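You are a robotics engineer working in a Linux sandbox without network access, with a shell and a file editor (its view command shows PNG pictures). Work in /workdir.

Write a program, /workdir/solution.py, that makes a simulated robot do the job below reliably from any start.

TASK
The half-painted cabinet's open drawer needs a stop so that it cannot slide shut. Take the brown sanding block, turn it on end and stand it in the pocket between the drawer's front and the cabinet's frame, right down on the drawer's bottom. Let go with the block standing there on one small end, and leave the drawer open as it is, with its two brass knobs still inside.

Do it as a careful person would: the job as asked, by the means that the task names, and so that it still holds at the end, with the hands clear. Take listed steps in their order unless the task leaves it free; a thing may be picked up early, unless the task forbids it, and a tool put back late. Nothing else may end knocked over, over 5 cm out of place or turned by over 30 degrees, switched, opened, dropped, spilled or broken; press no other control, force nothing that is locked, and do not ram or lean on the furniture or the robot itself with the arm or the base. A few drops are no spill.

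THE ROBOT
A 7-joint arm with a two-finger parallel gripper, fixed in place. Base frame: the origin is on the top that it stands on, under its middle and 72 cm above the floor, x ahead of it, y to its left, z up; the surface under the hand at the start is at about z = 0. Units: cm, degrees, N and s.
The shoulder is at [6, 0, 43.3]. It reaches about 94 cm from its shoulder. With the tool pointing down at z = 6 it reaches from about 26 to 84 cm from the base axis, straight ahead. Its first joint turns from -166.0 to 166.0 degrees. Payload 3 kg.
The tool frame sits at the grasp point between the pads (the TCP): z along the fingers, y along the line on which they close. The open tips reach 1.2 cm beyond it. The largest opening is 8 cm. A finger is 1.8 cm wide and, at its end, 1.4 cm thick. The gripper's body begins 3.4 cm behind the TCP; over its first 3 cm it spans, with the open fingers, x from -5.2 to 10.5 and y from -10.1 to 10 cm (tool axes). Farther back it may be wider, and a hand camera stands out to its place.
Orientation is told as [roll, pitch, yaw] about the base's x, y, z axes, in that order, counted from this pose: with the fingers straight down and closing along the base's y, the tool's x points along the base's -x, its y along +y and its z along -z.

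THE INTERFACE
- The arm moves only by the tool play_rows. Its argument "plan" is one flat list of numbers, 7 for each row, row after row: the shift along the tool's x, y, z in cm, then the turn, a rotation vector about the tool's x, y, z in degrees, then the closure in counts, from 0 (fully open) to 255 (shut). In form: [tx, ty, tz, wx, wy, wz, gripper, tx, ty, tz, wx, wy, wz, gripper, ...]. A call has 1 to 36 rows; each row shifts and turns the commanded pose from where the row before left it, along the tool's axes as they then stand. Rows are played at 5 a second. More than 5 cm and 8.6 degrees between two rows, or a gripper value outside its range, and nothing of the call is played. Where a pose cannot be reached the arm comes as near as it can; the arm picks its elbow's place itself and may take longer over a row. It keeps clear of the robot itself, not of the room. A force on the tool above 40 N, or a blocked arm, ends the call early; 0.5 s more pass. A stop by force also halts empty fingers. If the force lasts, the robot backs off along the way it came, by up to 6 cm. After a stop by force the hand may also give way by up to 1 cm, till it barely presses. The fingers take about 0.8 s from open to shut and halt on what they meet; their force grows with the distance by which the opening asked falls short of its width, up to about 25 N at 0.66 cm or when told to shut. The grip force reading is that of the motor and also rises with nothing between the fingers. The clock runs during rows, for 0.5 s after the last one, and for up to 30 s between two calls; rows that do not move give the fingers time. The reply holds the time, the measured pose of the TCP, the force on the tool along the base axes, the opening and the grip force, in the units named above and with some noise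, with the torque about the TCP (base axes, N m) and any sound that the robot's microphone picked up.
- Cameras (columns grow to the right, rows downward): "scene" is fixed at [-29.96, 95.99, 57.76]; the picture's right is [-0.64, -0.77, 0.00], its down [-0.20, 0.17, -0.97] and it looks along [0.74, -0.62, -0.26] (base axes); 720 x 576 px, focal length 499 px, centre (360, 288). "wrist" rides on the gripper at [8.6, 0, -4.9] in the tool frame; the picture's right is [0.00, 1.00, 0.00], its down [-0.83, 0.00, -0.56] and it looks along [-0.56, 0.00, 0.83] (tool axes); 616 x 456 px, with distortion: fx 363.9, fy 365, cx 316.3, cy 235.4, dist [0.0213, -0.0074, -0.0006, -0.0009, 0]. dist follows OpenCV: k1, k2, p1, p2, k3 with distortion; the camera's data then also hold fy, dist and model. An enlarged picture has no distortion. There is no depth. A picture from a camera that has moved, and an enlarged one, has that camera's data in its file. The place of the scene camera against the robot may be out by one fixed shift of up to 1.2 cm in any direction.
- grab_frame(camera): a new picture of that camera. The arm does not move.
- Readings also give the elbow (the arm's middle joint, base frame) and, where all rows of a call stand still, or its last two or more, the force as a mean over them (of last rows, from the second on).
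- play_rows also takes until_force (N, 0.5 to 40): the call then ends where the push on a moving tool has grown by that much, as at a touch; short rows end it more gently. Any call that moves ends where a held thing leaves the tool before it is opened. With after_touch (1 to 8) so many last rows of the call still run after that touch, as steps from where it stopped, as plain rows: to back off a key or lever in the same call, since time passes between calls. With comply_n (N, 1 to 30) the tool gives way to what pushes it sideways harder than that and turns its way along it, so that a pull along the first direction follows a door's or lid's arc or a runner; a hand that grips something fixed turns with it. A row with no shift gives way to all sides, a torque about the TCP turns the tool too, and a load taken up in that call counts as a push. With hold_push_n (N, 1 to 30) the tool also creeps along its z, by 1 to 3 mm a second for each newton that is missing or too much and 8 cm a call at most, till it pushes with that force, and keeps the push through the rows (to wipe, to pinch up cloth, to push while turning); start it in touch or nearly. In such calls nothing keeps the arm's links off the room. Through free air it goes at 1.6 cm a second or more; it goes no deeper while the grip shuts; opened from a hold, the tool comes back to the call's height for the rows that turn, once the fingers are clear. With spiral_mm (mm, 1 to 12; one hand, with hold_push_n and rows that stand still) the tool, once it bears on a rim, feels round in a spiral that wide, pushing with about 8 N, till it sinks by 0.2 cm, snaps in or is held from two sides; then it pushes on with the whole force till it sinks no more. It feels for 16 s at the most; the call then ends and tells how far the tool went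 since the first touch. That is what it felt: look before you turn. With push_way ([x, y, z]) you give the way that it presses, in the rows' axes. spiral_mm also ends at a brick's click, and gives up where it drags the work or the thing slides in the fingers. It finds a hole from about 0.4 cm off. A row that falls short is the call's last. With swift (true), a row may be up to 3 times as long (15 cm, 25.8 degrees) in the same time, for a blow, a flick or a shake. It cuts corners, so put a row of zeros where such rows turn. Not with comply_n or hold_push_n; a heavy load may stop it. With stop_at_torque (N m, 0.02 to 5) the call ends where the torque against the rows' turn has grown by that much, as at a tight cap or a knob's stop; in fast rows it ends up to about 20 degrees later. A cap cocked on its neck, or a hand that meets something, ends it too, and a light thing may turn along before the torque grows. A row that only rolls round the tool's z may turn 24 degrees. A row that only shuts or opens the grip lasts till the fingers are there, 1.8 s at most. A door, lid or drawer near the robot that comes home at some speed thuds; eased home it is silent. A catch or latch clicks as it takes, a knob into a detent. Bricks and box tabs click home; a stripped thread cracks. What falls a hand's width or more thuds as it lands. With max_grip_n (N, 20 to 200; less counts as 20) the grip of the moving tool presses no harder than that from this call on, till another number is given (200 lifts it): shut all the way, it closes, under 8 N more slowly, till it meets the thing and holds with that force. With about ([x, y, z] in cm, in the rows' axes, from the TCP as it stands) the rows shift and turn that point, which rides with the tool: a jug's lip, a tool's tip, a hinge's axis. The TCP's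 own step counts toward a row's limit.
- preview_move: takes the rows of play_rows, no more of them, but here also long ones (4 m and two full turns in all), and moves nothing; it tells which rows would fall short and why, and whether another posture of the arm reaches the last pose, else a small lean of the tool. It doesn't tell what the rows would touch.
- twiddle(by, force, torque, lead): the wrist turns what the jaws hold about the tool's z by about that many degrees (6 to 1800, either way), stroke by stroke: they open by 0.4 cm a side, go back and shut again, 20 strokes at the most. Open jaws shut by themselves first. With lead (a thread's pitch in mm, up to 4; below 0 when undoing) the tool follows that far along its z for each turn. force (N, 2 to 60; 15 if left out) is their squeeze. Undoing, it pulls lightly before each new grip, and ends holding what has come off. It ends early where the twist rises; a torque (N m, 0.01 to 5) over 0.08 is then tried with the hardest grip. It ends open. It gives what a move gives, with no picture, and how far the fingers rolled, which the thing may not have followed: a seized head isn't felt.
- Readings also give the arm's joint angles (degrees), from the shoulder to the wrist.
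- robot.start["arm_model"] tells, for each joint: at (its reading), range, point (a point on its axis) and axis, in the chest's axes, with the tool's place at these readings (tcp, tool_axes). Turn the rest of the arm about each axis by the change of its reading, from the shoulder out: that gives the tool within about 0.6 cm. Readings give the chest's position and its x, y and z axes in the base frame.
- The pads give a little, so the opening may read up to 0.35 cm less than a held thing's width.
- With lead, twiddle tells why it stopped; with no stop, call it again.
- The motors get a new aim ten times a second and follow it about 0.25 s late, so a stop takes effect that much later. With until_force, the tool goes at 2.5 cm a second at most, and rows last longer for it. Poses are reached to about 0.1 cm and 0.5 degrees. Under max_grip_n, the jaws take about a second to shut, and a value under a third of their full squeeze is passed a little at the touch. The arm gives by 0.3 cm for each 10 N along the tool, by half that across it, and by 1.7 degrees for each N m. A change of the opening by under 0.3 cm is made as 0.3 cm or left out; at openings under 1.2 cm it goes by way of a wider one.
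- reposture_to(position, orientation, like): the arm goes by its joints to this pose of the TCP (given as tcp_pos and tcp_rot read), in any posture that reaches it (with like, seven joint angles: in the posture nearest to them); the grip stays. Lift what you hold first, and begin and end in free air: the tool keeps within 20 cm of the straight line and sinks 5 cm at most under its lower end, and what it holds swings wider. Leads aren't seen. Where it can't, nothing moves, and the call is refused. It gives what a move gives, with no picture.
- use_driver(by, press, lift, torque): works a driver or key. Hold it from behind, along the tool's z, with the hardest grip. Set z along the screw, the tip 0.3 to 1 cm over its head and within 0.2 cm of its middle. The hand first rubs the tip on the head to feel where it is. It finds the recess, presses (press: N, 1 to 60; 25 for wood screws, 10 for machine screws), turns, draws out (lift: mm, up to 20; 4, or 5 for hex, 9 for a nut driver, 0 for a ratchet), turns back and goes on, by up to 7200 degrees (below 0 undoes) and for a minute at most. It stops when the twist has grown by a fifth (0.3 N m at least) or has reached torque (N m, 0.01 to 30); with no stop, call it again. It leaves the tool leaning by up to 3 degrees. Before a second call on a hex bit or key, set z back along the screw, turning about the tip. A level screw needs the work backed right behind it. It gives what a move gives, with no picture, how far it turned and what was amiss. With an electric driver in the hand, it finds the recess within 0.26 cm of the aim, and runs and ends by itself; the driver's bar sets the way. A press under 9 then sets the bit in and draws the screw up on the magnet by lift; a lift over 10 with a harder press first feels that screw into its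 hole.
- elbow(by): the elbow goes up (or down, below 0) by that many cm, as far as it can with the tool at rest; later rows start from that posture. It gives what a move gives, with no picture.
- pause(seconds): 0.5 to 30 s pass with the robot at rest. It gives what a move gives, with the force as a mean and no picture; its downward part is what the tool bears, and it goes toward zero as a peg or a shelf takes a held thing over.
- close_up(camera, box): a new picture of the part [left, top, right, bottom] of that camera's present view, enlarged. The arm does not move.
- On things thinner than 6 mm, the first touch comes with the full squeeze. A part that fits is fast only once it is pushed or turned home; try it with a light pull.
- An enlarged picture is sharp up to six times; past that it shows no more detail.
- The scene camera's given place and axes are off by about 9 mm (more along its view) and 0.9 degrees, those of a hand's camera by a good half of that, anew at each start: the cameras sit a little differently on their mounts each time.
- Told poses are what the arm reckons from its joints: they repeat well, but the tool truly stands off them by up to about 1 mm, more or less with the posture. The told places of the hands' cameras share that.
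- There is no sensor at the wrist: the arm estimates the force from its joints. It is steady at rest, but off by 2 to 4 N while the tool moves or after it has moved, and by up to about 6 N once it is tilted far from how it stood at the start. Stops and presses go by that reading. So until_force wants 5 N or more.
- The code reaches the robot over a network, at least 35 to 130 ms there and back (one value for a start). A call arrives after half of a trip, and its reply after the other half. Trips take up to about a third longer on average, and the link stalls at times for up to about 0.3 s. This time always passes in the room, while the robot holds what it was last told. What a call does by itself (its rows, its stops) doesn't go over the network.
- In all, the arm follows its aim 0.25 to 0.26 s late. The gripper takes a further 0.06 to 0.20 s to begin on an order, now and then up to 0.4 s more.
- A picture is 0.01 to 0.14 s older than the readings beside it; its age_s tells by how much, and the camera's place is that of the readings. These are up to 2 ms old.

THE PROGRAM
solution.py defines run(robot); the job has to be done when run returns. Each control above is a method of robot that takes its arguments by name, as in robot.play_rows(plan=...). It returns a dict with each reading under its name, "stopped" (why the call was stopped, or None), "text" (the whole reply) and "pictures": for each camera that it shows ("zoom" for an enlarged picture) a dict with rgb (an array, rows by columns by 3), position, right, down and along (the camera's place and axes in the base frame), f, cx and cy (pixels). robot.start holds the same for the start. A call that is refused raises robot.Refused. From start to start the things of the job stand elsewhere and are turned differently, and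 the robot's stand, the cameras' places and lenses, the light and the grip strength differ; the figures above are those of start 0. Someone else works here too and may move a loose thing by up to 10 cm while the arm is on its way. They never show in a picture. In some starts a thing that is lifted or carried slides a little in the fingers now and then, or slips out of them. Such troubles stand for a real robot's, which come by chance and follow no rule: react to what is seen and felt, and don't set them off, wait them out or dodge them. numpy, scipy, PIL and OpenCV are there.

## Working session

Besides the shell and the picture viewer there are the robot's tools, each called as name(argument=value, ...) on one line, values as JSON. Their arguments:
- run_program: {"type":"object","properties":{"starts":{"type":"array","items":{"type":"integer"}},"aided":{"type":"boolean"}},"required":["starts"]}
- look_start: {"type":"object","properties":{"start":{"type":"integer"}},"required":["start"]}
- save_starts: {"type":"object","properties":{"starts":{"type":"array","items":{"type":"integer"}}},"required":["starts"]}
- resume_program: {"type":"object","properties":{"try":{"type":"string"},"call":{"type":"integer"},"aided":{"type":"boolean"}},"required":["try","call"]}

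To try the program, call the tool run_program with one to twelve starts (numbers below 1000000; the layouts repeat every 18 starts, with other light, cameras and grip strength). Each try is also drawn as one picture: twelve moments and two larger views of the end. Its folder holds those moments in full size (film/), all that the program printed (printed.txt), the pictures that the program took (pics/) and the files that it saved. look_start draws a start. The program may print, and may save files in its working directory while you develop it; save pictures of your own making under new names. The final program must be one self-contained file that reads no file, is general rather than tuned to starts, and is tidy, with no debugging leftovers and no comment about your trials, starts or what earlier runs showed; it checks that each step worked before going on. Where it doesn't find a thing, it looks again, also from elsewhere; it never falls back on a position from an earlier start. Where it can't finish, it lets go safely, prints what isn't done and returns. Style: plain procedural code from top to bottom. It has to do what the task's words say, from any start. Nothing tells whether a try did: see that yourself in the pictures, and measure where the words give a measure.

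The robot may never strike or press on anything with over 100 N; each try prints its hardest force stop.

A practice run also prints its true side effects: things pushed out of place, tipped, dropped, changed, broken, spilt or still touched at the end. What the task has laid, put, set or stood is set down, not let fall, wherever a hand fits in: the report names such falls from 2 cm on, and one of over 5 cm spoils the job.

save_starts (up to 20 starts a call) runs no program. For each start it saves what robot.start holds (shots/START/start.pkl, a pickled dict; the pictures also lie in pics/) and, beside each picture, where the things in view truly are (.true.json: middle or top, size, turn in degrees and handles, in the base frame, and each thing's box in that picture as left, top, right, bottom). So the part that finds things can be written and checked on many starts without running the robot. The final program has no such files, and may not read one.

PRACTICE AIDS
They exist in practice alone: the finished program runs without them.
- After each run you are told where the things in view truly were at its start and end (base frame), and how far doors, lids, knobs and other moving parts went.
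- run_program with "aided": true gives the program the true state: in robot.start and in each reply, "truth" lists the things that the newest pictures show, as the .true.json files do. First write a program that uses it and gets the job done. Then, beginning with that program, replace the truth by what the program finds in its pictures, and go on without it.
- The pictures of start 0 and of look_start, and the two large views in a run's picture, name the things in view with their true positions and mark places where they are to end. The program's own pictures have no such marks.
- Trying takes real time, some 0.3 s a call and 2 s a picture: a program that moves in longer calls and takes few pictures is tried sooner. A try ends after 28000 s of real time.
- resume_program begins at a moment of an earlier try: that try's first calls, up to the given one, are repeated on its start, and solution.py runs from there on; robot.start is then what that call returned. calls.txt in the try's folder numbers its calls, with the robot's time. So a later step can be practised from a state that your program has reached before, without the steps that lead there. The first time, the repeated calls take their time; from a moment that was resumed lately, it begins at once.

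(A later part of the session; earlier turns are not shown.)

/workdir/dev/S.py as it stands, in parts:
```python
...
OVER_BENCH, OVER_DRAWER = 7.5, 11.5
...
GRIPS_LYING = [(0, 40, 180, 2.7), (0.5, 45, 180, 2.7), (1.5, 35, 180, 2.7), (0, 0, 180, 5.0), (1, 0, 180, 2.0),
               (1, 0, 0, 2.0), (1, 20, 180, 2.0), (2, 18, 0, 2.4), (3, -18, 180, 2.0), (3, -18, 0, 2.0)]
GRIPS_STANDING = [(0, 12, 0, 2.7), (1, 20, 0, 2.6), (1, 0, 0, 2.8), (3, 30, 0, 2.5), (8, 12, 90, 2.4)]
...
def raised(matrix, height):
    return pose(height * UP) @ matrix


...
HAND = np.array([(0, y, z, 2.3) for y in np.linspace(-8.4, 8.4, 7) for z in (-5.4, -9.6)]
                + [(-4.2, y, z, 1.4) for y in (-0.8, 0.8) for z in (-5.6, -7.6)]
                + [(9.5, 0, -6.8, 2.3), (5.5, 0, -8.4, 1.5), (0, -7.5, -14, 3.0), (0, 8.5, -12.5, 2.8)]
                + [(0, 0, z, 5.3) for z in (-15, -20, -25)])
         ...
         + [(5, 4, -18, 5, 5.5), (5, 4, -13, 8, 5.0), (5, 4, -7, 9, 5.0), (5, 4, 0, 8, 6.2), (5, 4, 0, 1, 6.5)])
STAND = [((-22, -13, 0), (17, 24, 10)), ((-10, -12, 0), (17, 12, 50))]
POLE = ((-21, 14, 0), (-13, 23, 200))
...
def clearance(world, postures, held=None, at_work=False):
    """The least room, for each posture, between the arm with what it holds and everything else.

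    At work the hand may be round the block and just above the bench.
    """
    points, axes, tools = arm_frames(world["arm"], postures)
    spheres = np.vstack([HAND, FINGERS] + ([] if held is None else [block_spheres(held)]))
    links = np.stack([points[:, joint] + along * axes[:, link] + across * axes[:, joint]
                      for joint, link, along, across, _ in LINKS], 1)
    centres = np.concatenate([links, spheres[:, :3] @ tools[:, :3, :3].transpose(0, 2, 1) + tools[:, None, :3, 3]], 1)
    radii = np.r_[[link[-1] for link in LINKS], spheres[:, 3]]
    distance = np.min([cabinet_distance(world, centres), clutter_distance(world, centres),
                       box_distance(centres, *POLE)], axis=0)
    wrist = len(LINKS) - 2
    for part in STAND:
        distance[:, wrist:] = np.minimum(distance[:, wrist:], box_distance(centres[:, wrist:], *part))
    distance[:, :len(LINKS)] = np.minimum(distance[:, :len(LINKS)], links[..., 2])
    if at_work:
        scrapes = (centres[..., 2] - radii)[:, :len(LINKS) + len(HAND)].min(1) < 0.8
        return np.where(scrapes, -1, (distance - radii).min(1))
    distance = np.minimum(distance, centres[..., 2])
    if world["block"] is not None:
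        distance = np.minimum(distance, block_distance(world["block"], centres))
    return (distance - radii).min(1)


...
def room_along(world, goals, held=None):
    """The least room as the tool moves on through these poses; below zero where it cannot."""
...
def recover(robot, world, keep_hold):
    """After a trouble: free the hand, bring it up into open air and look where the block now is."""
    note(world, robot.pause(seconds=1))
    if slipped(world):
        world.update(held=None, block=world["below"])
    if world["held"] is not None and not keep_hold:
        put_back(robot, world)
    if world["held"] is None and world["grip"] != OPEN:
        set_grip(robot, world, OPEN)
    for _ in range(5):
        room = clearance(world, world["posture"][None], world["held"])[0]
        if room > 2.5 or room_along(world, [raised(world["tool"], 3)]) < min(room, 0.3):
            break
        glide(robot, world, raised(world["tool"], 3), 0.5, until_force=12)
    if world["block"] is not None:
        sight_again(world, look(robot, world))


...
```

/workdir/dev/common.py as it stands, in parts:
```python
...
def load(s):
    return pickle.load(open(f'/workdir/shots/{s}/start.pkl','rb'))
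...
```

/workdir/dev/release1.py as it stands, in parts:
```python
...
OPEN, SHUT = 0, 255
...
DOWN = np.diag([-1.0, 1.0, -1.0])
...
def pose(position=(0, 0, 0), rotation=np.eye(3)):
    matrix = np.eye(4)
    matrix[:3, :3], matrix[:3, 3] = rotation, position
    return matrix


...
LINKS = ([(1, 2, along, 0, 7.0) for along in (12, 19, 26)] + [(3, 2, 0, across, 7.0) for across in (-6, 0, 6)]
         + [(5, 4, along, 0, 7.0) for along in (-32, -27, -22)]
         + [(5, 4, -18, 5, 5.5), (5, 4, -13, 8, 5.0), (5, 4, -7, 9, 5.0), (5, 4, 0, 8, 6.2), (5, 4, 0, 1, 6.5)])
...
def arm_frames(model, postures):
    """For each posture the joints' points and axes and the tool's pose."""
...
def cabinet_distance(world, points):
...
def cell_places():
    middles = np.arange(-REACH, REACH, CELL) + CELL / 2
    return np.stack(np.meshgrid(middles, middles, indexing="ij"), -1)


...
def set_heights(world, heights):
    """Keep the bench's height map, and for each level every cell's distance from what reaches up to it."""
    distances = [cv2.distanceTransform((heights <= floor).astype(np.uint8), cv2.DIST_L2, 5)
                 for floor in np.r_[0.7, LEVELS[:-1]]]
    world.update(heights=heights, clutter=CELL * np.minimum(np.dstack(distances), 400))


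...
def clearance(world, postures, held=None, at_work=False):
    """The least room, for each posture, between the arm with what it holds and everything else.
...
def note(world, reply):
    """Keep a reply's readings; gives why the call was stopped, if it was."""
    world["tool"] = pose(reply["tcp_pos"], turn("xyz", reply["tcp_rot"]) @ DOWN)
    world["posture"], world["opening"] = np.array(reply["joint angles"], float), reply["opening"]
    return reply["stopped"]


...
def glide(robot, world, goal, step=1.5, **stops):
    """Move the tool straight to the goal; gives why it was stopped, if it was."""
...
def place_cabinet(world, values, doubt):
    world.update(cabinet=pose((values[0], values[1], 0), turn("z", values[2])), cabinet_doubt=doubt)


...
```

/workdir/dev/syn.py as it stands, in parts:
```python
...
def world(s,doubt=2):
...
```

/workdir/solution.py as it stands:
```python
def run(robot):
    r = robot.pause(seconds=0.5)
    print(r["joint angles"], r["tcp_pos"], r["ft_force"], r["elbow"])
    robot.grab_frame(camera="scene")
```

resume_program(try="030_start388904", call=80)

```text
start 388904: the program ran to its end; ended at 141 s after 2 calls; force stops 0; side effects: sanding block is still touched; picture: runs/031_start388904/film.png
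truly, at the start (base frame, cm): sanding block middle [42.4, 59.8, 1.5], turned 44.0 degrees; drawer top [46.5, 30.2, 42.4], turned -90.0 degrees; wet paint brush middle [54.6, 17.7, 53.7], turned 91.0 degrees; spare brass knob middle [45.0, 20.0, 43.7], turned -90.0 degrees; cabinet drawer middle [45.7, 30.2, 45.1], slid to 13.0 (shut 0.0, open 13.0); brass drop pull middle [36.0, 30.1, 44.4], turned to 0.0 degrees (shut 0.0, open 150.0); spare brass knob middle [45.0, 41.0, 43.7], turned -90.0 degrees; mirrored cabinet middle [61.5, 30.2, 34.1], turned -90.0 degrees
truly, at the end (base frame, cm): sanding block middle [43.3, 51.4, 1.5], turned -23.0 degrees; teal paint jar middle [34.0, 42.0, 4.4], turned -110.0 degrees; teal paint jar lid middle [22.5, 52.5, 0.7], turned -90.0 degrees; wide paint brush middle [46.1, 83.2, 0.8], turned -82.0 degrees; mirror door middle [52.9, 30.2, 25.1], turned to 0.0 degrees (shut 0.0, open 120.0); narrow paint brush middle [39.2, 83.2, 0.5], turned -94.0 degrees; pink rag middle [30.6, 20.2, 1.4], its own corners [[30.2, 17.7, 0.1], [24.8, 16.5, 0.1], [26.6, 27.6, 0.2], [40.4, 20.7, 0.1]], 42% lying open; black rag middle [22.0, 24.3, 1.4], its own corners [[24.5, 24.9, 0.1], [25.1, 30.4, 0.1], [14.3, 27.6, 0.2], [22.4, 14.5, 0.1]], 42% lying open; brush water tub middle [25.0, 80.0, 5.0], turned -90.0 degrees; mirrored cabinet middle [61.5, 30.2, 34.1], turned -90.0 degrees; white paint tray middle [33.1, 9.3, 1.0], turned -81.0 degrees
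truly, parts that move: cabinet drawer slides from 0 (shut) to 130 (open) mm: 130 at the start, 130 to 130 on the way, 130 at the end; brass drop pull turns from 0 (shut) to 150 (open) degrees: 0 at the start, 0 to 0 on the way, 0 at the end; mirror door turns from 0 (shut) to 120 (open) degrees: 0 at the start, 0 to 0 on the way, 0 at the end; desk fan vanes turns from 0 (shut) to 180 (open) degrees: 0 at the start, 0 to 0 on the way, 0 at the end; desk fan speed dial turns from 0 (shut) to 120 (open) degrees: 0 at the start, 0 to 0 on the way, 0 at the end
[76.1, 61.5, -23.1, 98.7, 6.2, 20.9, 81.7] [46.61, 49.89, 1.86] [0.3, -0.4, 0.0] [16.7, 29.7, 51.69]
```

resume_program(try="030_start388904", call=161)

```text
start 388904: the program ran to its end; ended at 252 s after 2 calls; force stops 0; side effects: sanding block is still touched; picture: runs/032_start388904/film.png
truly, at the start (base frame, cm): sanding block middle [42.4, 59.8, 1.5], turned 44.0 degrees; drawer top [46.5, 30.2, 42.4], turned -90.0 degrees; wet paint brush middle [54.6, 17.7, 53.7], turned 91.0 degrees; spare brass knob middle [45.0, 20.0, 43.7], turned -90.0 degrees; cabinet drawer middle [45.7, 30.2, 45.1], slid to 13.0 (shut 0.0, open 13.0); brass drop pull middle [36.0, 30.1, 44.4], turned to 0.0 degrees (shut 0.0, open 150.0); spare brass knob middle [45.0, 41.0, 43.7], turned -90.0 degrees; mirrored cabinet middle [61.5, 30.2, 34.1], turned -90.0 degrees
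truly, at the end (base frame, cm): sanding block middle [43.8, 60.1, 8.7], turned 0.0 degrees; wide paint brush middle [46.1, 83.2, 0.8], turned -82.0 degrees; teal paint jar middle [34.0, 42.0, 4.4], turned -110.0 degrees; narrow paint brush middle [39.2, 83.2, 0.5], turned -94.0 degrees; teal paint jar lid middle [22.5, 52.5, 0.7], turned -90.0 degrees; brush water tub middle [25.0, 80.0, 5.0], turned -90.0 degrees; mirror door middle [52.9, 30.2, 25.1], turned to 0.0 degrees (shut 0.0, open 120.0); desk fan speed dial middle [74.0, 89.5, 4.7], turned to 0.0 degrees (shut 0.0, open 120.0); mirrored cabinet middle [61.5, 30.2, 34.1], turned -90.0 degrees; pink rag middle [30.6, 20.2, 1.4], its own corners [[30.2, 17.7, 0.1], [24.8, 16.5, 0.1], [26.6, 27.6, 0.2], [40.4, 20.7, 0.1]], 42% lying open; black rag middle [22.0, 24.3, 1.4], its own corners [[24.5, 24.9, 0.1], [25.1, 30.4, 0.1], [14.3, 27.6, 0.2], [22.4, 14.5, 0.1]], 42% lying open; desk fan middle [74.0, 96.5, 20.0], turned 0.0 degrees
truly, parts that move: cabinet drawer slides from 0 (shut) to 130 (open) mm: 130 at the start, 128.2 to 130 on the way, 128.2 at the end; brass drop pull turns from 0 (shut) to 150 (open) degrees: 0 at the start, 0 to 0 on the way, 0 at the end; mirror door turns from 0 (shut) to 120 (open) degrees: 0 at the start, 0 to 0 on the way, 0 at the end; desk fan speed dial turns from 0 (shut) to 120 (open) degrees: 0 at the start, 0 to 0 on the way, 0 at the end
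[73.0, 60.7, -19.4, 83.0, 8.5, 31.9, 56.7] [47.48, 60.09, 8.83] [0.2, -0.8, -2.0] [17.8, 29.2, 51.99]
```

resume_program(try="030_start388904", call=250)

```text
start 388904: the program ran to its end; ended at 385 s after 2 calls; force stops 0; side effects: none; picture: runs/033_start388904/film.png
truly, at the start (base frame, cm): sanding block middle [42.4, 59.8, 1.5], turned 44.0 degrees; drawer top [46.5, 30.2, 42.4], turned -90.0 degrees; wet paint brush middle [54.6, 17.7, 53.7], turned 91.0 degrees; spare brass knob middle [45.0, 20.0, 43.7], turned -90.0 degrees; cabinet drawer middle [45.7, 30.2, 45.1], slid to 13.0 (shut 0.0, open 13.0); brass drop pull middle [36.0, 30.1, 44.4], turned to 0.0 degrees (shut 0.0, open 150.0); spare brass knob middle [45.0, 41.0, 43.7], turned -90.0 degrees; mirrored cabinet middle [61.5, 30.2, 34.1], turned -90.0 degrees
truly, at the end (base frame, cm): sanding block middle [40.7, 61.0, 1.5], turned 160.0 degrees; brass drop pull middle [36.1, 30.1, 44.4], turned to 0.6 degrees (shut 0.0, open 150.0); cabinet drawer middle [45.8, 30.2, 45.1], slid to 12.82 (shut 0.0, open 13.0); mirror door middle [52.9, 30.2, 25.1], turned to 0.0 degrees (shut 0.0, open 120.0); brush water tub middle [25.0, 80.0, 5.0], turned -90.0 degrees; mirrored cabinet middle [61.5, 30.2, 34.1], turned -90.0 degrees; teal paint jar middle [34.0, 42.0, 4.4], turned -110.0 degrees; teal paint jar lid middle [22.5, 52.5, 0.7], turned -90.0 degrees
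truly, parts that move: cabinet drawer slides from 0 (shut) to 130 (open) mm: 130 at the start, 128.2 to 130 on the way, 128.2 at the end; brass drop pull turns from 0 (shut) to 150 (open) degrees: 0 at the start, 0 to 0.6 on the way, 0.6 at the end; mirror door turns from 0 (shut) to 120 (open) degrees: 0 at the start, 0 to 0 on the way, 0 at the end; desk fan speed dial turns from 0 (shut) to 120 (open) degrees: 0 at the start, 0 to 0 on the way, 0 at the end
[76.5, 30.8, -8.4, 78.9, -20.2, 75.5, -74.9] [36.46, 62.76, 41.47] [-1.0, -1.2, -0.5] [12.6, 22.3, 66.29]
```

resume_program(try="030_start388904", call=89)

```text
start 388904: the program ran to its end; ended at 157 s after 2 calls; force stops 0; side effects: drawer is still touched; picture: runs/034_start388904/film.png
truly, at the start (base frame, cm): sanding block middle [42.4, 59.8, 1.5], turned 44.0 degrees; drawer top [46.5, 30.2, 42.4], turned -90.0 degrees; wet paint brush middle [54.6, 17.7, 53.7], turned 91.0 degrees; spare brass knob middle [45.0, 20.0, 43.7], turned -90.0 degrees; cabinet drawer middle [45.7, 30.2, 45.1], slid to 13.0 (shut 0.0, open 13.0); brass drop pull middle [36.0, 30.1, 44.4], turned to 0.0 degrees (shut 0.0, open 150.0); spare brass knob middle [45.0, 41.0, 43.7], turned -90.0 degrees; mirrored cabinet middle [61.5, 30.2, 34.1], turned -90.0 degrees
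truly, at the end (base frame, cm): sanding block middle [43.3, 51.4, 1.5], turned -23.0 degrees; teal paint jar middle [34.0, 42.0, 4.4], turned -110.0 degrees; mirror door middle [52.9, 30.2, 25.1], turned to 0.0 degrees (shut 0.0, open 120.0); teal paint jar lid middle [22.5, 52.5, 0.7], turned -90.0 degrees; mirrored cabinet middle [61.5, 30.2, 34.1], turned -90.0 degrees; cabinet drawer middle [45.8, 30.2, 45.1], slid to 12.86 (shut 0.0, open 13.0); wide paint brush middle [46.1, 83.2, 0.8], turned -82.0 degrees; pink rag middle [30.6, 20.2, 1.4], its own corners [[30.2, 17.7, 0.1], [24.8, 16.5, 0.1], [26.6, 27.6, 0.2], [40.4, 20.7, 0.1]], 42% lying open; narrow paint brush middle [39.2, 83.2, 0.5], turned -94.0 degrees; black rag middle [22.0, 24.3, 1.4], its own corners [[24.5, 24.9, 0.1], [25.1, 30.4, 0.1], [14.3, 27.6, 0.2], [22.4, 14.5, 0.1]], 42% lying open; brush water tub middle [25.0, 80.0, 5.0], turned -90.0 degrees
truly, parts that move: cabinet drawer slides from 0 (shut) to 130 (open) mm: 130 at the start, 128.6 to 130 on the way, 128.6 at the end; brass drop pull turns from 0 (shut) to 150 (open) degrees: 0 at the start, 0 to 0 on the way, 0 at the end; mirror door turns from 0 (shut) to 120 (open) degrees: 0 at the start, 0 to 0 on the way, 0 at the end
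[81.7, 41.7, -29.2, 108.9, 2.3, 30.6, 80.1] [46.41, 49.91, 16.8] [-0.1, -0.5, -1.2] [13.8, 25.5, 62.09]
```

resume_program(try="030_start388904", call=123)

```text
start 388904: the program ran to its end; ended at 204 s after 2 calls; force stops 0; side effects: sanding block is still touched; picture: runs/035_start388904/film.png
truly, at the start (base frame, cm): sanding block middle [42.4, 59.8, 1.5], turned 44.0 degrees; drawer top [46.5, 30.2, 42.4], turned -90.0 degrees; wet paint brush middle [54.6, 17.7, 53.7], turned 91.0 degrees; spare brass knob middle [45.0, 20.0, 43.7], turned -90.0 degrees; cabinet drawer middle [45.7, 30.2, 45.1], slid to 13.0 (shut 0.0, open 13.0); brass drop pull middle [36.0, 30.1, 44.4], turned to 0.0 degrees (shut 0.0, open 150.0); spare brass knob middle [45.0, 41.0, 43.7], turned -90.0 degrees; mirrored cabinet middle [61.5, 30.2, 34.1], turned -90.0 degrees
truly, at the end (base frame, cm): sanding block middle [43.1, 51.2, 9.0], turned -24.0 degrees; teal paint jar middle [34.0, 42.0, 4.4], turned -110.0 degrees; teal paint jar lid middle [22.5, 52.5, 0.7], turned -90.0 degrees; mirror door middle [52.9, 30.2, 25.1], turned to 0.0 degrees (shut 0.0, open 120.0); wide paint brush middle [46.1, 83.2, 0.8], turned -82.0 degrees; mirrored cabinet middle [61.5, 30.2, 34.1], turned -90.0 degrees; pink rag middle [30.6, 20.2, 1.4], its own corners [[30.2, 17.7, 0.1], [24.8, 16.5, 0.1], [26.6, 27.6, 0.2], [40.4, 20.7, 0.1]], 42% lying open; narrow paint brush middle [39.2, 83.2, 0.5], turned -94.0 degrees; black rag middle [22.0, 24.3, 1.4], its own corners [[24.5, 24.9, 0.1], [25.1, 30.4, 0.1], [14.3, 27.6, 0.2], [22.4, 14.5, 0.1]], 42% lying open; brush water tub middle [25.0, 80.0, 5.0], turned -90.0 degrees; cabinet drawer middle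 [45.8, 30.2, 45.1], slid to 12.82 (shut 0.0, open 13.0); white paint tray middle [33.1, 9.3, 1.0], turned -81.0 degrees
truly, parts that move: cabinet drawer slides from 0 (shut) to 130 (open) mm: 130 at the start, 128.2 to 130 on the way, 128.2 at the end; brass drop pull turns from 0 (shut) to 150 (open) degrees: 0 at the start, 0 to 0 on the way, 0 at the end; mirror door turns from 0 (shut) to 120 (open) degrees: 0 at the start, 0 to 0 on the way, 0 at the end
[65.3, 47.3, -13.1, 105.1, -18.6, 26.2, 96.5] [46.44, 49.63, 9.42] [0.1, 0.9, -1.6] [19.7, 25.3, 58.79]
```

resume_program(try="030_start388904", call=238)

```text
start 388904: the program ran to its end; ended at 363 s after 2 calls; force stops 0; side effects: sanding block is still touched; picture: runs/036_start388904/film.png
truly, at the start (base frame, cm): sanding block middle [42.4, 59.8, 1.5], turned 44.0 degrees; drawer top [46.5, 30.2, 42.4], turned -90.0 degrees; wet paint brush middle [54.6, 17.7, 53.7], turned 91.0 degrees; spare brass knob middle [45.0, 20.0, 43.7], turned -90.0 degrees; cabinet drawer middle [45.7, 30.2, 45.1], slid to 13.0 (shut 0.0, open 13.0); brass drop pull middle [36.0, 30.1, 44.4], turned to 0.0 degrees (shut 0.0, open 150.0); spare brass knob middle [45.0, 41.0, 43.7], turned -90.0 degrees; mirrored cabinet middle [61.5, 30.2, 34.1], turned -90.0 degrees
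truly, at the end (base frame, cm): sanding block middle [40.1, 60.0, 3.0], turned 180.0 degrees; teal paint jar lid middle [22.5, 52.5, 0.7], turned -90.0 degrees; teal paint jar middle [34.0, 42.0, 4.4], turned -110.0 degrees; narrow paint brush middle [39.2, 83.2, 0.5], turned -94.0 degrees; brush water tub middle [25.0, 80.0, 5.0], turned -90.0 degrees; wide paint brush middle [46.1, 83.2, 0.8], turned -82.0 degrees; black rag middle [22.0, 24.3, 1.4], its own corners [[24.5, 24.9, 0.1], [25.1, 30.4, 0.1], [14.3, 27.6, 0.2], [22.4, 14.5, 0.1]], 42% lying open; mirror door middle [52.9, 30.2, 25.1], turned to 0.0 degrees (shut 0.0, open 120.0); pink rag middle [30.6, 20.2, 1.4], its own corners [[30.2, 17.7, 0.1], [24.8, 16.5, 0.1], [26.6, 27.6, 0.2], [40.4, 20.7, 0.1]], 42% lying open
truly, parts that move: cabinet drawer slides from 0 (shut) to 130 (open) mm: 130 at the start, 128.2 to 130 on the way, 128.2 at the end; brass drop pull turns from 0 (shut) to 150 (open) degrees: 0 at the start, 0 to 0 on the way, 0 at the end; mirror door turns from 0 (shut) to 120 (open) degrees: 0 at the start, 0 to 0 on the way, 0 at the end; desk fan speed dial turns from 0 (shut) to 120 (open) degrees: 0 at the start, 0 to 0 on the way, 0 at the end
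[69.6, 69.0, -18.1, 68.9, 45.8, 68.5, -146.7] [36.42, 59.98, 4.2] [-1.0, -0.5, -1.4] [19.6, 29.4, 47.29]
```

```bash
cd /workdir/dev; cp release1.py ../solution.py; sed -n 1,40p common.py; cat who.py | head -40; cat > q1.py <<'E'
import pickle, numpy as np, glob
import S
from S import *
st=pickle.load(open(sorted(glob.glob('/workdir/shots/*/start.pkl'))[0],'rb'))
arm = {n: np.array(v, float) for n, v in st["arm_model"].items()}
w={"arm":{**arm,"chest":np.array(st["chest position"],float)},"drawer_out":13.0,"block":None,"held":None}
place_cabinet(w,(52.0,30.2,0),0.3)
set_heights(w,np.zeros(cell_places().shape[:2]))
for q in ([76.1, 61.5, -23.1, 98.7, 6.2, 20.9, 81.7],[81.7, 41.7, -29.2, 108.9, 2.3, 30.6, 80.1],[65.3, 47.3, -13.1, 105.1, -18.6, 26.2, 96.5],[69.6, 69.0, -18.1, 68.9, 45.8, 68.5, -146.7],[76.5, 30.8, -8.4, 78.9, -20.2, 75.5, -74.9]):
    q=np.array([q])
    p,a,t=arm_frames(w["arm"],q)
    links = np.stack([p[:, j] + al * a[:, l] + ac * a[:, j] for j, l, al, ac, _ in LINKS], 1)
    d=cabinet_distance(w,links)[0]-[l[-1] for l in LINKS]
    print(t[0,:3,3].round(1),clearance(w,q).round(2),d.round(1), links[0,d.argmin()].round(1))
E
python q1.py
```

```text
import json,pickle,numpy as np,cv2
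from scipy.spatial.transform import Rotation as Rot
def load(s):
    return pickle.load(open(f'/workdir/shots/{s}/start.pkl','rb'))
def truth(s):
    out={}
    for c in('scene','wrist'):
        for t in json.load(open(f'/workdir/shots/{s}/pics/000_{c}.true.json'))['things']:
            out[t['name']]=t
    return out
def cab_from_truth(T):
    if 'brass drop pull' not in T: return None
    p=T['brass drop pull']; left=np.array(p['axis'][:2]); left/=np.linalg.norm(left)
    back=np.array([left[1],-left[0]])
    o=np.array(p['centre'][:2])+16.0*back+0.1*left
    return np.array([o[0],o[1],np.arctan2(back[1],back[0])])
def proj(cam,P):
    d=np.asarray(P,float)-cam['position']
    z=d@cam['along']; x=d@cam['right']/z; y=d@cam['down']/z
    if 'dist' in cam:
        k1,k2,p1,p2,k3=cam['dist']; r2=np.minimum(x*x+y*y,2); g=1+k1*r2+k2*r2*r2+k3*r2**3
        x,y=x*g+2*p1*x*y+p2*(r2+2*x*x),y*g+p1*(r2+2*y*y)+2*p2*x*y
    return np.stack([cam['cx']+cam['f']*x,cam['cy']+cam.get('fy',cam['f'])*y],-1)
import pickle, numpy as np, sys, cv2, S, hm
np.set_printoptions(suppress=True,linewidth=200,precision=1)
def who(w,q):
    points,axes,tools=S.arm_frames(w['arm'],np.array([q],float))
    sph=np.vstack([S.HAND,S.FINGERS])
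    links=np.stack([points[:,j]+a*axes[:,l]+c*axes[:,j] for j,l,a,c,_ in S.LINKS],1)[0]
    c=np.vstack([links,S.apply(tools[0],sph[:,:3])]); r=np.r_[[l[-1] for l in S.LINKS],sph[:,3]]
    cd=S.cabinet_distance(w,c)-r; cl=S.clutter_distance(w,c)-r
    print('cab',cd.min().round(1),cd.argmin(),'clut',cl.min().round(1),cl.argmin(),len(S.LINKS),S.within(w['cabinet'],c[cl.argmin()]),r[cl.argmin()])
if __name__=='__main__':
    w=pickle.load(open('../runs/013_start4/world.pkl','rb')); S.set_heights(w,w['heights'])
    who(w,[71,65,-28,73,41,90,8]); who(w,[68,67,-17,65,21,51,28])
    w5=pickle.load(open('../runs/013_start5/world.pkl','rb'))
    w7=pickle.load(open('../runs/012_start7/world.pkl','rb'))
    cv2.imwrite('hm.png',cv2.resize(np.hstack([hm.draw(x) for x in (w,w5,w7)]),None,fx=1.5,fy=1.5,interpolation=0))
[46.6 49.9  1.9] [0.68] [23.4 20.2 17.6  6.6 11.2 16.1  6.8  5.2  4.  10.4 13.7 16.3 15.8  9.8] [26.4 40.3 40.3]
[46.4 49.9 16.8] [0.31] [25.1 24.6 24.  15.1 17.5 20.9 12.3  8.2  4.7  9.2 11.   9.   6.2  0.3] [35.  45.4 35.7]
[46.4 49.6  9.4] [-0.68] [22.6 20.5 18.6  8.3 10.8 14.6  4.8  1.1 -0.7  4.8  7.9  9.6 10.4  5.9] [29.5 36.8 48.5]
[36.5 59.9  4.2] [2.58] [22.  17.9 14.   3.   8.1 13.2  4.9  4.4  2.6  5.1  7.9 11.  13.8  7.4] [29.1 43.9 41.2]
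[36.5 62.7 41.5] [10.34] [25.3 25.1 26.3 17.8 21.1 25.3 22.6 20.2 18.5 21.3 21.7 20.6 18.3 13.8] [25.8 58.8 60.9]
```

View /workdir/runs/034_start388904/film.png

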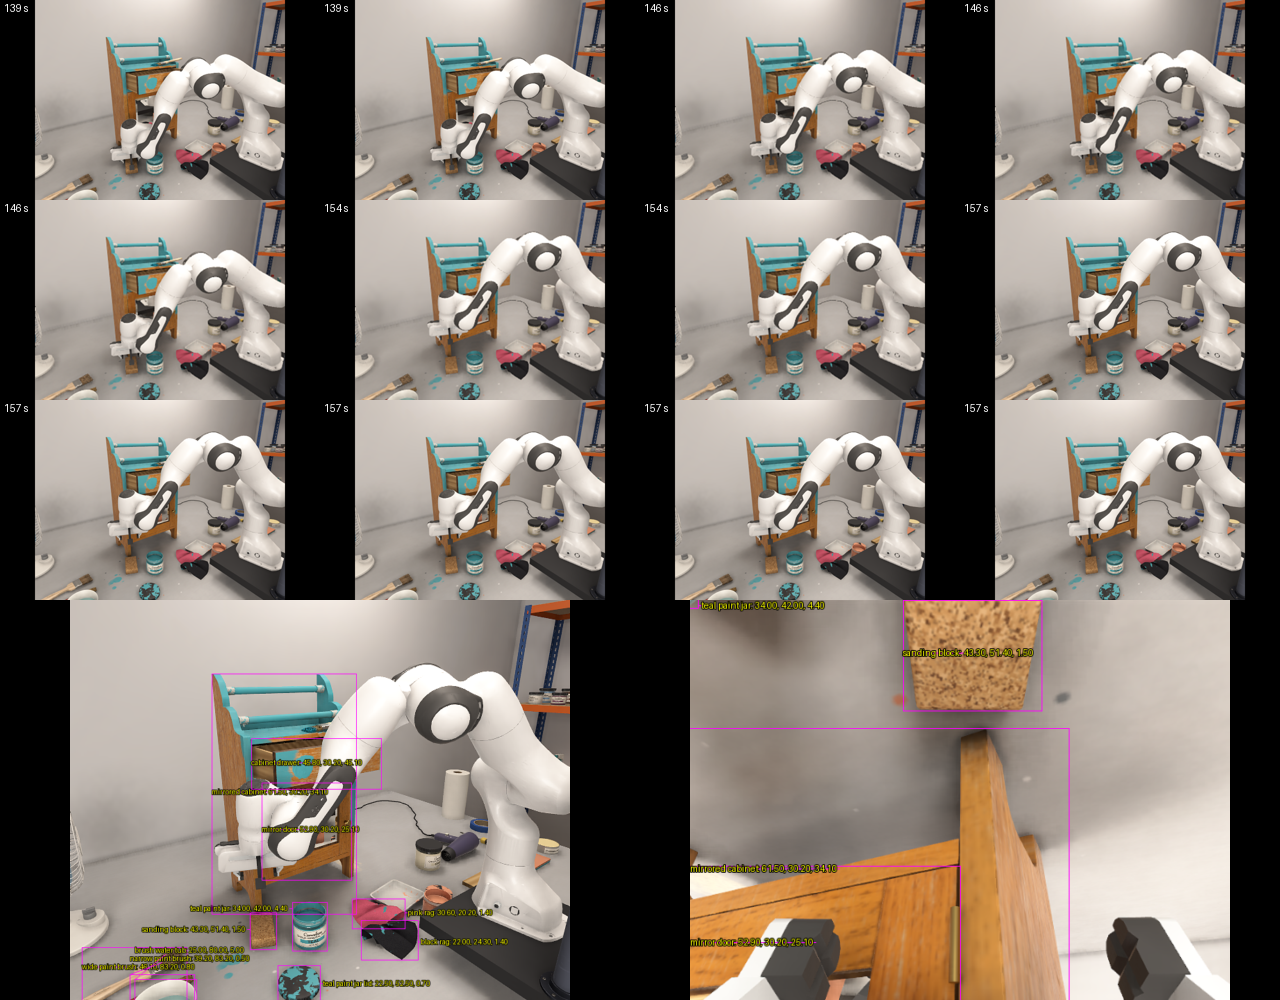

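```bash
cd /workdir; cat > solution.py <<'E'
def run(robot):
    r = robot.pause(seconds=0.5)
    print(r["joint angles"], r["tcp_pos"], r["ft_force"], r["elbow"])
    robot.grab_frame(camera="scene")
E
cd dev; python -c "
import pickle,glob
st=pickle.load(open('/workdir/shots/0/start.pkl','rb'))
for k,v in st['arm_model'].items(): print(k,v)
"
```

```text
at [24.95, -17.93, 4.46, 95.4, 1.41, 102.44, 29.49]
range [[-164.0, 164.0], [-99.0, 99.0], [-164.0, 164.0], [6.0, 174.0], [-164.0, 164.0], [-33.0, 179.0], [-209.0, 119.0]]
point [[6.0, 0.0, 0.0], [6.0, 0.0, 0.0], [-2.82, -4.1, 30.07], [4.0, -0.22, 32.6], [34.99, 17.54, 48.95], [34.99, 17.54, 48.95], [42.65, 21.87, 38.26]]
axis [[0.0, 0.0, 1.0], [-0.4219, 0.9067, 0.0], [-0.2791, -0.1299, 0.9514], [-0.4876, 0.8727, -0.0239], [0.8498, 0.4807, 0.216], [-0.4924, 0.8704, 0.0001], [0.0005, 0.0004, -1.0]]
slides [False, False, False, False, False, False, False]
tcp [42.66, 21.88, 28.26]
tool_axes [[-1.0, -0.0001, -0.0005], [-0.0001, 1.0, 0.0004], [0.0005, 0.0004, -1.0]]
```

resume_program(try="030_start388904", call=244)

```text
start 388904: the program ran to its end; ended at 379 s after 2 calls; force stops 0; side effects: none; picture: runs/037_start388904/film.png
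truly, at the start (base frame, cm): sanding block middle [42.4, 59.8, 1.5], turned 44.0 degrees; drawer top [46.5, 30.2, 42.4], turned -90.0 degrees; wet paint brush middle [54.6, 17.7, 53.7], turned 91.0 degrees; spare brass knob middle [45.0, 20.0, 43.7], turned -90.0 degrees; cabinet drawer middle [45.7, 30.2, 45.1], slid to 13.0 (shut 0.0, open 13.0); brass drop pull middle [36.0, 30.1, 44.4], turned to 0.0 degrees (shut 0.0, open 150.0); spare brass knob middle [45.0, 41.0, 43.7], turned -90.0 degrees; mirrored cabinet middle [61.5, 30.2, 34.1], turned -90.0 degrees
truly, at the end (base frame, cm): sanding block middle [40.7, 61.0, 1.5], turned 160.0 degrees; teal paint jar lid middle [22.5, 52.5, 0.7], turned -90.0 degrees; teal paint jar middle [34.0, 42.0, 4.4], turned -110.0 degrees; brush water tub middle [25.0, 80.0, 5.0], turned -90.0 degrees; narrow paint brush middle [39.2, 83.2, 0.5], turned -94.0 degrees; wide paint brush middle [46.1, 83.2, 0.8], turned -82.0 degrees; mirror door middle [52.9, 30.2, 25.1], turned to 0.0 degrees (shut 0.0, open 120.0); black rag middle [22.0, 24.3, 1.4], its own corners [[24.5, 24.9, 0.1], [25.1, 30.4, 0.1], [14.3, 27.6, 0.2], [22.4, 14.5, 0.1]], 42% lying open; pink rag middle [30.6, 20.2, 1.4], its own corners [[30.2, 17.7, 0.1], [24.8, 16.5, 0.1], [26.6, 27.6, 0.2], [40.4, 20.7, 0.1]], 42% lying open
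truly, parts that move: cabinet drawer slides from 0 (shut) to 130 (open) mm: 130 at the start, 130 to 130 on the way, 130 at the end; brass drop pull turns from 0 (shut) to 150 (open) degrees: 0 at the start, 0 to 0 on the way, 0 at the end; mirror door turns from 0 (shut) to 120 (open) degrees: 0 at the start, 0 to 0 on the way, 0 at the end
[69.7, 58.6, -16.2, 78.2, 49.7, 61.7, -131.5] [36.91, 62.33, 10.9] [-1.1, -0.7, 0.9] [19.0, 28.4, 52.99]
```

resume_program(try="030_start388904", call=239)

```text
start 388904: the program ran to its end; ended at 365 s after 2 calls; force stops 0; side effects: sanding block is still touched; picture: runs/038_start388904/film.png
truly, at the start (base frame, cm): sanding block middle [42.4, 59.8, 1.5], turned 44.0 degrees; drawer top [46.5, 30.2, 42.4], turned -90.0 degrees; wet paint brush middle [54.6, 17.7, 53.7], turned 91.0 degrees; spare brass knob middle [45.0, 20.0, 43.7], turned -90.0 degrees; cabinet drawer middle [45.7, 30.2, 45.1], slid to 13.0 (shut 0.0, open 13.0); brass drop pull middle [36.0, 30.1, 44.4], turned to 0.0 degrees (shut 0.0, open 150.0); spare brass knob middle [45.0, 41.0, 43.7], turned -90.0 degrees; mirrored cabinet middle [61.5, 30.2, 34.1], turned -90.0 degrees
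truly, at the end (base frame, cm): sanding block middle [40.3, 61.1, 11.7], turned 160.0 degrees; teal paint jar lid middle [22.5, 52.5, 0.7], turned -90.0 degrees; teal paint jar middle [34.0, 42.0, 4.4], turned -110.0 degrees; brush water tub middle [25.0, 80.0, 5.0], turned -90.0 degrees; narrow paint brush middle [39.2, 83.2, 0.5], turned -94.0 degrees; wide paint brush middle [46.1, 83.2, 0.8], turned -82.0 degrees; mirror door middle [52.9, 30.2, 25.1], turned to 0.0 degrees (shut 0.0, open 120.0); black rag middle [22.0, 24.3, 1.4], its own corners [[24.5, 24.9, 0.1], [25.1, 30.4, 0.1], [14.3, 27.6, 0.2], [22.4, 14.5, 0.1]], 42% lying open; pink rag middle [30.6, 20.2, 1.4], its own corners [[30.2, 17.7, 0.1], [24.8, 16.5, 0.1], [26.6, 27.6, 0.2], [40.4, 20.7, 0.1]], 42% lying open
truly, parts that move: cabinet drawer slides from 0 (shut) to 130 (open) mm: 130 at the start, 130 to 130 on the way, 130 at the end; brass drop pull turns from 0 (shut) to 150 (open) degrees: 0 at the start, 0 to 0 on the way, 0 at the end; mirror door turns from 0 (shut) to 120 (open) degrees: 0 at the start, 0 to 0 on the way, 0 at the end
[71.3, 56.6, -18.4, 79.5, 50.6, 63.3, -131.6] [36.85, 62.32, 12.82] [-0.8, -1.6, -0.9] [18.31, 28.21, 54.2]
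```

resume_program(try="030_start388904", call=241)

```text
start 388904: the program ran to its end; ended at 375 s after 2 calls; force stops 0; side effects: sanding block is still touched; picture: runs/039_start388904/film.png
truly, at the start (base frame, cm): sanding block middle [42.4, 59.8, 1.5], turned 44.0 degrees; drawer top [46.5, 30.2, 42.4], turned -90.0 degrees; wet paint brush middle [54.6, 17.7, 53.7], turned 91.0 degrees; spare brass knob middle [45.0, 20.0, 43.7], turned -90.0 degrees; cabinet drawer middle [45.7, 30.2, 45.1], slid to 13.0 (shut 0.0, open 13.0); brass drop pull middle [36.0, 30.1, 44.4], turned to 0.0 degrees (shut 0.0, open 150.0); spare brass knob middle [45.0, 41.0, 43.7], turned -90.0 degrees; mirrored cabinet middle [61.5, 30.2, 34.1], turned -90.0 degrees
truly, at the end (base frame, cm): sanding block middle [40.4, 61.1, 2.4], turned 160.0 degrees; teal paint jar lid middle [22.5, 52.5, 0.7], turned -90.0 degrees; narrow paint brush middle [39.2, 83.2, 0.5], turned -94.0 degrees; teal paint jar middle [34.0, 42.0, 4.4], turned -110.0 degrees; wide paint brush middle [46.1, 83.2, 0.8], turned -82.0 degrees; brush water tub middle [25.0, 80.0, 5.0], turned -90.0 degrees; black rag middle [22.0, 24.3, 1.4], its own corners [[24.5, 24.9, 0.1], [25.1, 30.4, 0.1], [14.3, 27.6, 0.2], [22.4, 14.5, 0.1]], 42% lying open; mirror door middle [52.9, 30.2, 25.1], turned to 0.0 degrees (shut 0.0, open 120.0); pink rag middle [30.6, 20.2, 1.4], its own corners [[30.2, 17.7, 0.1], [24.8, 16.5, 0.1], [26.6, 27.6, 0.2], [40.4, 20.7, 0.1]], 42% lying open
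truly, parts that move: cabinet drawer slides from 0 (shut) to 130 (open) mm: 130 at the start, 130 to 130 on the way, 130 at the end; brass drop pull turns from 0 (shut) to 150 (open) degrees: 0 at the start, 0 to 0 on the way, 0 at the end; mirror door turns from 0 (shut) to 120 (open) degrees: 0 at the start, 0 to 0 on the way, 0 at the end
[69.0, 68.7, -15.8, 71.1, 52.4, 59.3, -133.3] [36.93, 62.3, 3.48] [-0.9, -0.1, 0.5] [19.7, 29.39, 47.38]
```

```bash
cd /workdir; python - <<'E'
s=open('dev/release1.py').read()
s=s[:s.index('def run(robot):')]+'''
def run(robot):
    w={"grip":OPEN}
    note(w, robot.pause(seconds=0.5))
    w["grip"]=SHUT if w["opening"]<7 else OPEN
    glide(robot,w,pose((0,0,-2))@w["tool"])
    glide(robot,w,pose((-12,12,0))@w["tool"])
    note(w,robot.reposture_to(position=[36.46, 62.76, 41.47],orientation=Rotation.from_matrix(w["tool"][:3, :3] @ DOWN).as_euler("xyz", degrees=True).tolist(),like=w["posture"].tolist()))
    robot.grab_frame(camera="scene")
'''
open('solution.py','w').write(s)
E
```

```text
(no output)
```

resume_program(try="030_start388904", call=109)

```text
start 388904: the program ran to its end; ended at 192 s after 5 calls; force stops 0; side effects: none; picture: runs/040_start388904/film.png
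truly, at the start (base frame, cm): sanding block middle [42.4, 59.8, 1.5], turned 44.0 degrees; drawer top [46.5, 30.2, 42.4], turned -90.0 degrees; wet paint brush middle [54.6, 17.7, 53.7], turned 91.0 degrees; spare brass knob middle [45.0, 20.0, 43.7], turned -90.0 degrees; cabinet drawer middle [45.7, 30.2, 45.1], slid to 13.0 (shut 0.0, open 13.0); brass drop pull middle [36.0, 30.1, 44.4], turned to 0.0 degrees (shut 0.0, open 150.0); spare brass knob middle [45.0, 41.0, 43.7], turned -90.0 degrees; mirrored cabinet middle [61.5, 30.2, 34.1], turned -90.0 degrees
truly, at the end (base frame, cm): sanding block middle [43.2, 51.3, 1.5], turned -24.0 degrees; brass drop pull middle [36.1, 30.1, 44.4], turned to 0.6 degrees (shut 0.0, open 150.0); cabinet drawer middle [45.8, 30.2, 45.1], slid to 12.82 (shut 0.0, open 13.0); mirror door middle [52.9, 30.2, 25.1], turned to 0.0 degrees (shut 0.0, open 120.0); mirrored cabinet middle [61.5, 30.2, 34.1], turned -90.0 degrees; brush water tub middle [25.0, 80.0, 5.0], turned -90.0 degrees; teal paint jar middle [34.0, 42.0, 4.4], turned -110.0 degrees; teal paint jar lid middle [22.5, 52.5, 0.7], turned -90.0 degrees
truly, parts that move: cabinet drawer slides from 0 (shut) to 130 (open) mm: 130 at the start, 128.2 to 130 on the way, 128.2 at the end; brass drop pull turns from 0 (shut) to 150 (open) degrees: 0 at the start, 0 to 0.6 on the way, 0.6 at the end; mirror door turns from 0 (shut) to 120 (open) degrees: 0 at the start, 0 to 0 on the way, 0 at the end
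```

resume_program(try="030_start388904", call=123)

```text
start 388904: the program ran to its end; ended at 210 s after 5 calls; force stops 0; side effects: sanding block is still touched; picture: runs/041_start388904/film.png
truly, at the start (base frame, cm): sanding block middle [42.4, 59.8, 1.5], turned 44.0 degrees; drawer top [46.5, 30.2, 42.4], turned -90.0 degrees; wet paint brush middle [54.6, 17.7, 53.7], turned 91.0 degrees; spare brass knob middle [45.0, 20.0, 43.7], turned -90.0 degrees; cabinet drawer middle [45.7, 30.2, 45.1], slid to 13.0 (shut 0.0, open 13.0); brass drop pull middle [36.0, 30.1, 44.4], turned to 0.0 degrees (shut 0.0, open 150.0); spare brass knob middle [45.0, 41.0, 43.7], turned -90.0 degrees; mirrored cabinet middle [61.5, 30.2, 34.1], turned -90.0 degrees
truly, at the end (base frame, cm): sanding block middle [33.1, 64.3, 41.0], turned -24.0 degrees; brass drop pull middle [36.1, 30.1, 44.4], turned to 0.6 degrees (shut 0.0, open 150.0); cabinet drawer middle [45.8, 30.2, 45.1], slid to 12.82 (shut 0.0, open 13.0); mirror door middle [52.9, 30.2, 25.1], turned to 0.0 degrees (shut 0.0, open 120.0); brush water tub middle [25.0, 80.0, 5.0], turned -90.0 degrees; mirrored cabinet middle [61.5, 30.2, 34.1], turned -90.0 degrees; teal paint jar middle [34.0, 42.0, 4.4], turned -110.0 degrees; teal paint jar lid middle [22.5, 52.5, 0.7], turned -90.0 degrees
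truly, parts that move: cabinet drawer slides from 0 (shut) to 130 (open) mm: 130 at the start, 128.2 to 130 on the way, 128.2 at the end; brass drop pull turns from 0 (shut) to 150 (open) degrees: 0 at the start, 0 to 0.6 on the way, 0.6 at the end; mirror door turns from 0 (shut) to 120 (open) degrees: 0 at the start, 0 to 0 on the way, 0 at the end
```

```bash
cd /workdir; cp dev/release1.py solution.py
```

```text
(no output)
```

```bash
cd /workdir/dev; cp S.py S_bak3.py; python - <<'E'
s=open('S.py').read()
def rep(a,b):
    global s
    assert s.count(a)==1,(a,s.count(a))
    s=s.replace(a,b)
rep("(2, 18, 0, 2.4), (3, -18, 180, 2.0), (3, -18, 0, 2.0)]","(2, 18, 0, 2.4), (3, -18, 0, 2.0)]")
rep("""    centres = np.concatenate([links, spheres[:, :3] @ tools[:, :3, :3].transpose(0, 2, 1) + tools[:, None, :3, 3]], 1)
    radii = np.r_[[link[-1] for link in LINKS], spheres[:, 3]]
""","""    hand = spheres[:, :3] @ tools[:, :3, :3].transpose(0, 2, 1) + tools[:, None, :3, 3]
    centres = np.concatenate([links, hand, (links[:, [-1]] + hand[:, [len(HAND) - 1]]) / 2], 1)
    radii = np.r_[[link[-1] for link in LINKS], spheres[:, 3], WRIST_RADIUS]
""")
rep("""STAND = [((-22""","""WRIST_RADIUS = 5.5  # of one more sphere, midway between the last of the links and the last of the hand
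STAND = [((-22""")
rep("""        if room > 2.5 or room_along(world, [raised(world["tool"], 3)]) < min(room, 0.3):
""","""        needed = min(room, 0.3) if world["tool"][2, 3] < OVER_BENCH else min(room + 0.5, 2)
        if room > 2.5 or room_along(world, [raised(world["tool"], 3)]) < needed:
""")
open('S.py','w').write(s)
E
python q1.py; grep -n "DBG" S.py | cut -c1-220; cp S.py ../solution.py
```

```text
[46.6 49.9  1.9] [0.68] [23.4 20.2 17.6  6.6 11.2 16.1  6.8  5.2  4.  10.4 13.7 16.3 15.8  9.8] [26.4 40.3 40.3]
[46.4 49.9 16.8] [-1.28] [25.1 24.6 24.  15.1 17.5 20.9 12.3  8.2  4.7  9.2 11.   9.   6.2  0.3] [35.  45.4 35.7]
[46.4 49.6  9.4] [-0.68] [22.6 20.5 18.6  8.3 10.8 14.6  4.8  1.1 -0.7  4.8  7.9  9.6 10.4  5.9] [29.5 36.8 48.5]
[36.5 59.9  4.2] [2.58] [22.  17.9 14.   3.   8.1 13.2  4.9  4.4  2.6  5.1  7.9 11.  13.8  7.4] [29.1 43.9 41.2]
[36.5 62.7 41.5] [10.34] [25.3 25.1 26.3 17.8 21.1 25.3 22.6 20.2 18.5 21.3 21.7 20.6 18.3 13.8] [25.8 58.8 60.9]
46:LOG=[]; TEST=None; MOUNT=None; ROOM={} #DBG
47:def log(*a): LOG.append(' '.join(str(x) for x in a)) #DBG
440:    log('refine',face,np.round(values,2),close.sum(),in_sight.sum(),len(in_sight),round(speckle(view, hidden, block),3)) #DBG
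513:        log('adjust',len(spots),np.round(spots[-1]['place'],2),mount.round(2),round(error,2)) #DBG
572:    log('match',len(points),fit.x.round(2),np.abs(fit.fun).mean().round(2)) #DBG
594:        log('  fit',round(share,2),in_sight.sum(),np.round(values,2)) #DBG
595:    log('outline',max([0]+[round(f[0],2) for f in fits if f[1] is guess]),max([0]+[round(f[0],2) for f in fits[1:] if f[1] is not guess]),speckle(view, view["covered"], guess)) #DBG
858:    for b in range(len(cost)): ROOM[postures[b].tobytes()]=(room[b],freedom[b]) #DBG
914:    log('   @',reply['clock'],reply['tcp_pos'],reply['tcp_rot'],reply['ft_force'],reply['opening'],reply['grasp_force'],str(reply['stopped'])[:60],[l for l in reply['text'].split('\n') if l[:7]!='stopped' and l.split
926:            log('travel',posture.round(0),'dev',np.abs(world['posture']-posture).max().round(1),'elbow',np.linalg.norm(np.diff(arm_frames(world['arm'],np.array([posture,world['posture']]))[0][:,3:5],axis=0),axis=2).r
941:        log('go',aim,len(ranked),index,np.round(ROOM.get(postures.tobytes(),(9,9)),1),None if route is None else len(route)) #DBG
959:    log('glide',goal[:3,3].round(2),Rotation.from_matrix(goal[:3, :3] @ DOWN).as_euler("xyz", degrees=True).round(1),stops) #DBG
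990:    reply = robot.grab_frame(camera="wrist") #DBG
991:    for t in reply.get('truth',[]): #DBG
992:        if t['name']=='sanding block': log('TRUTH',t['centre'],t['yaw'],t['tilt'],t['foot_top_z']) #DBG
993:        elif 'centre' in t and 'knob' not in t['name'] and np.linalg.norm(np.subtract(world.setdefault('T',{}).setdefault(t['name'],t['centre']),t['centre']))>0.3: log('MOVED',t['name'],world['T'].pop(t['name']),t['c
994:    view = make_view(reply["pictures"]["wrist"], world["casts"]["wrist"]) #DBG
1031:    log('cabinet',values.round(2),round(share,2)) #DBG
1038:    log('knobs',np.round(world['knobs'],1).tolist()) #DBG
1081:            log('patch',round(overlap,2),np.round(place,1),round(grain,3)) #DBG
1222:    log('onward',{k[1:]:round(float(v),1) for k,v in onward.items()}) #DBG
1266:    log('grip drag,',(end-press)[:3,3].round(1)) #DBG
1287:    log('grip',ways[index][1]) #DBG
1309:    log('marks',{k:len(v[0]) for k,v in world['marks'].items()}) #DBG
1327:    log('hold',world['held'][:3,3].round(2),'block',block[:3,3].round(2),'tilt',tilt(block).round(1)) #DBG
1377:    log('knobs',np.round(knobs,1).tolist()) #DBG
1381:    if TEST: TEST(robot,world) #DBG
1386:    log('final',within(world['cabinet'],world['block'][:3,3]).round(2),tilt(world['block']).round(1)) #DBG
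1399:            import pickle; pickle.dump({k:v for k,v in world.items() if k not in('clutter','spots','drawer_view')},open('world.pkl','wb')) #DBG
1410:        log('TROUBLE slid') #DBG
1488:    if MOUNT: world.update(mount=np.array(MOUNT),mount_fixed=True) #DBG
1510:            log('TROUBLE',reason) #DBG
1522:_run=run #DBG
1523:def run(robot): #DBG
1524:    np.set_printoptions(suppress=True,linewidth=200); LOG.clear() #DBG
1525:    try: _run(robot) #DBG
1526:    finally: open('log.txt','w').write('\n'.join(LOG)) #DBG
```

run_program(starts=[388904])

```text
start 388904: the program ran to its end; ended at 171 s after 116 calls; force stops 0; side effects: none; picture: runs/042_start388904/film.png
truly, at the start (base frame, cm): sanding block middle [42.4, 59.8, 1.5], turned 44.0 degrees; drawer top [46.5, 30.2, 42.4], turned -90.0 degrees; wet paint brush middle [54.6, 17.7, 53.7], turned 91.0 degrees; spare brass knob middle [45.0, 20.0, 43.7], turned -90.0 degrees; cabinet drawer middle [45.7, 30.2, 45.1], slid to 13.0 (shut 0.0, open 13.0); brass drop pull middle [36.0, 30.1, 44.4], turned to 0.0 degrees (shut 0.0, open 150.0); spare brass knob middle [45.0, 41.0, 43.7], turned -90.0 degrees; mirrored cabinet middle [61.5, 30.2, 34.1], turned -90.0 degrees
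truly, at the end (base frame, cm): sanding block middle [46.8, 30.3, 47.9], turned 0.0 degrees; drawer top [46.5, 30.2, 42.4], turned -90.0 degrees; wet paint brush middle [54.6, 17.7, 53.7], turned 91.0 degrees; cabinet drawer middle [45.7, 30.2, 45.1], slid to 13.0 (shut 0.0, open 13.0); brass drop pull middle [36.0, 30.1, 44.4], turned to 0.0 degrees (shut 0.0, open 150.0); spare brass knob middle [45.0, 20.0, 43.7], turned -90.0 degrees; spare brass knob middle [45.0, 41.0, 43.7], turned -90.0 degrees
truly, parts that move: cabinet drawer slides from 0 (shut) to 130 (open) mm: 130 at the start, 130 to 130 on the way, 130 at the end; brass drop pull turns from 0 (shut) to 150 (open) degrees: 0 at the start, 0 to 0 on the way, 0 at the end; mirror door turns from 0 (shut) to 120 (open) degrees: 0 at the start, 0 to 0 on the way, 0 at the end; desk fan speed dial turns from 0 (shut) to 120 (open) degrees: 0 at the start, 0 to 0 on the way, 0 at the end; desk fan vanes turns from 0 (shut) to 180 (open) degrees: 0 at the start, 0 to 0 on the way, 0 at the end
Done: the block stands in the pocket, and the drawer is open with both knobs in it.
```

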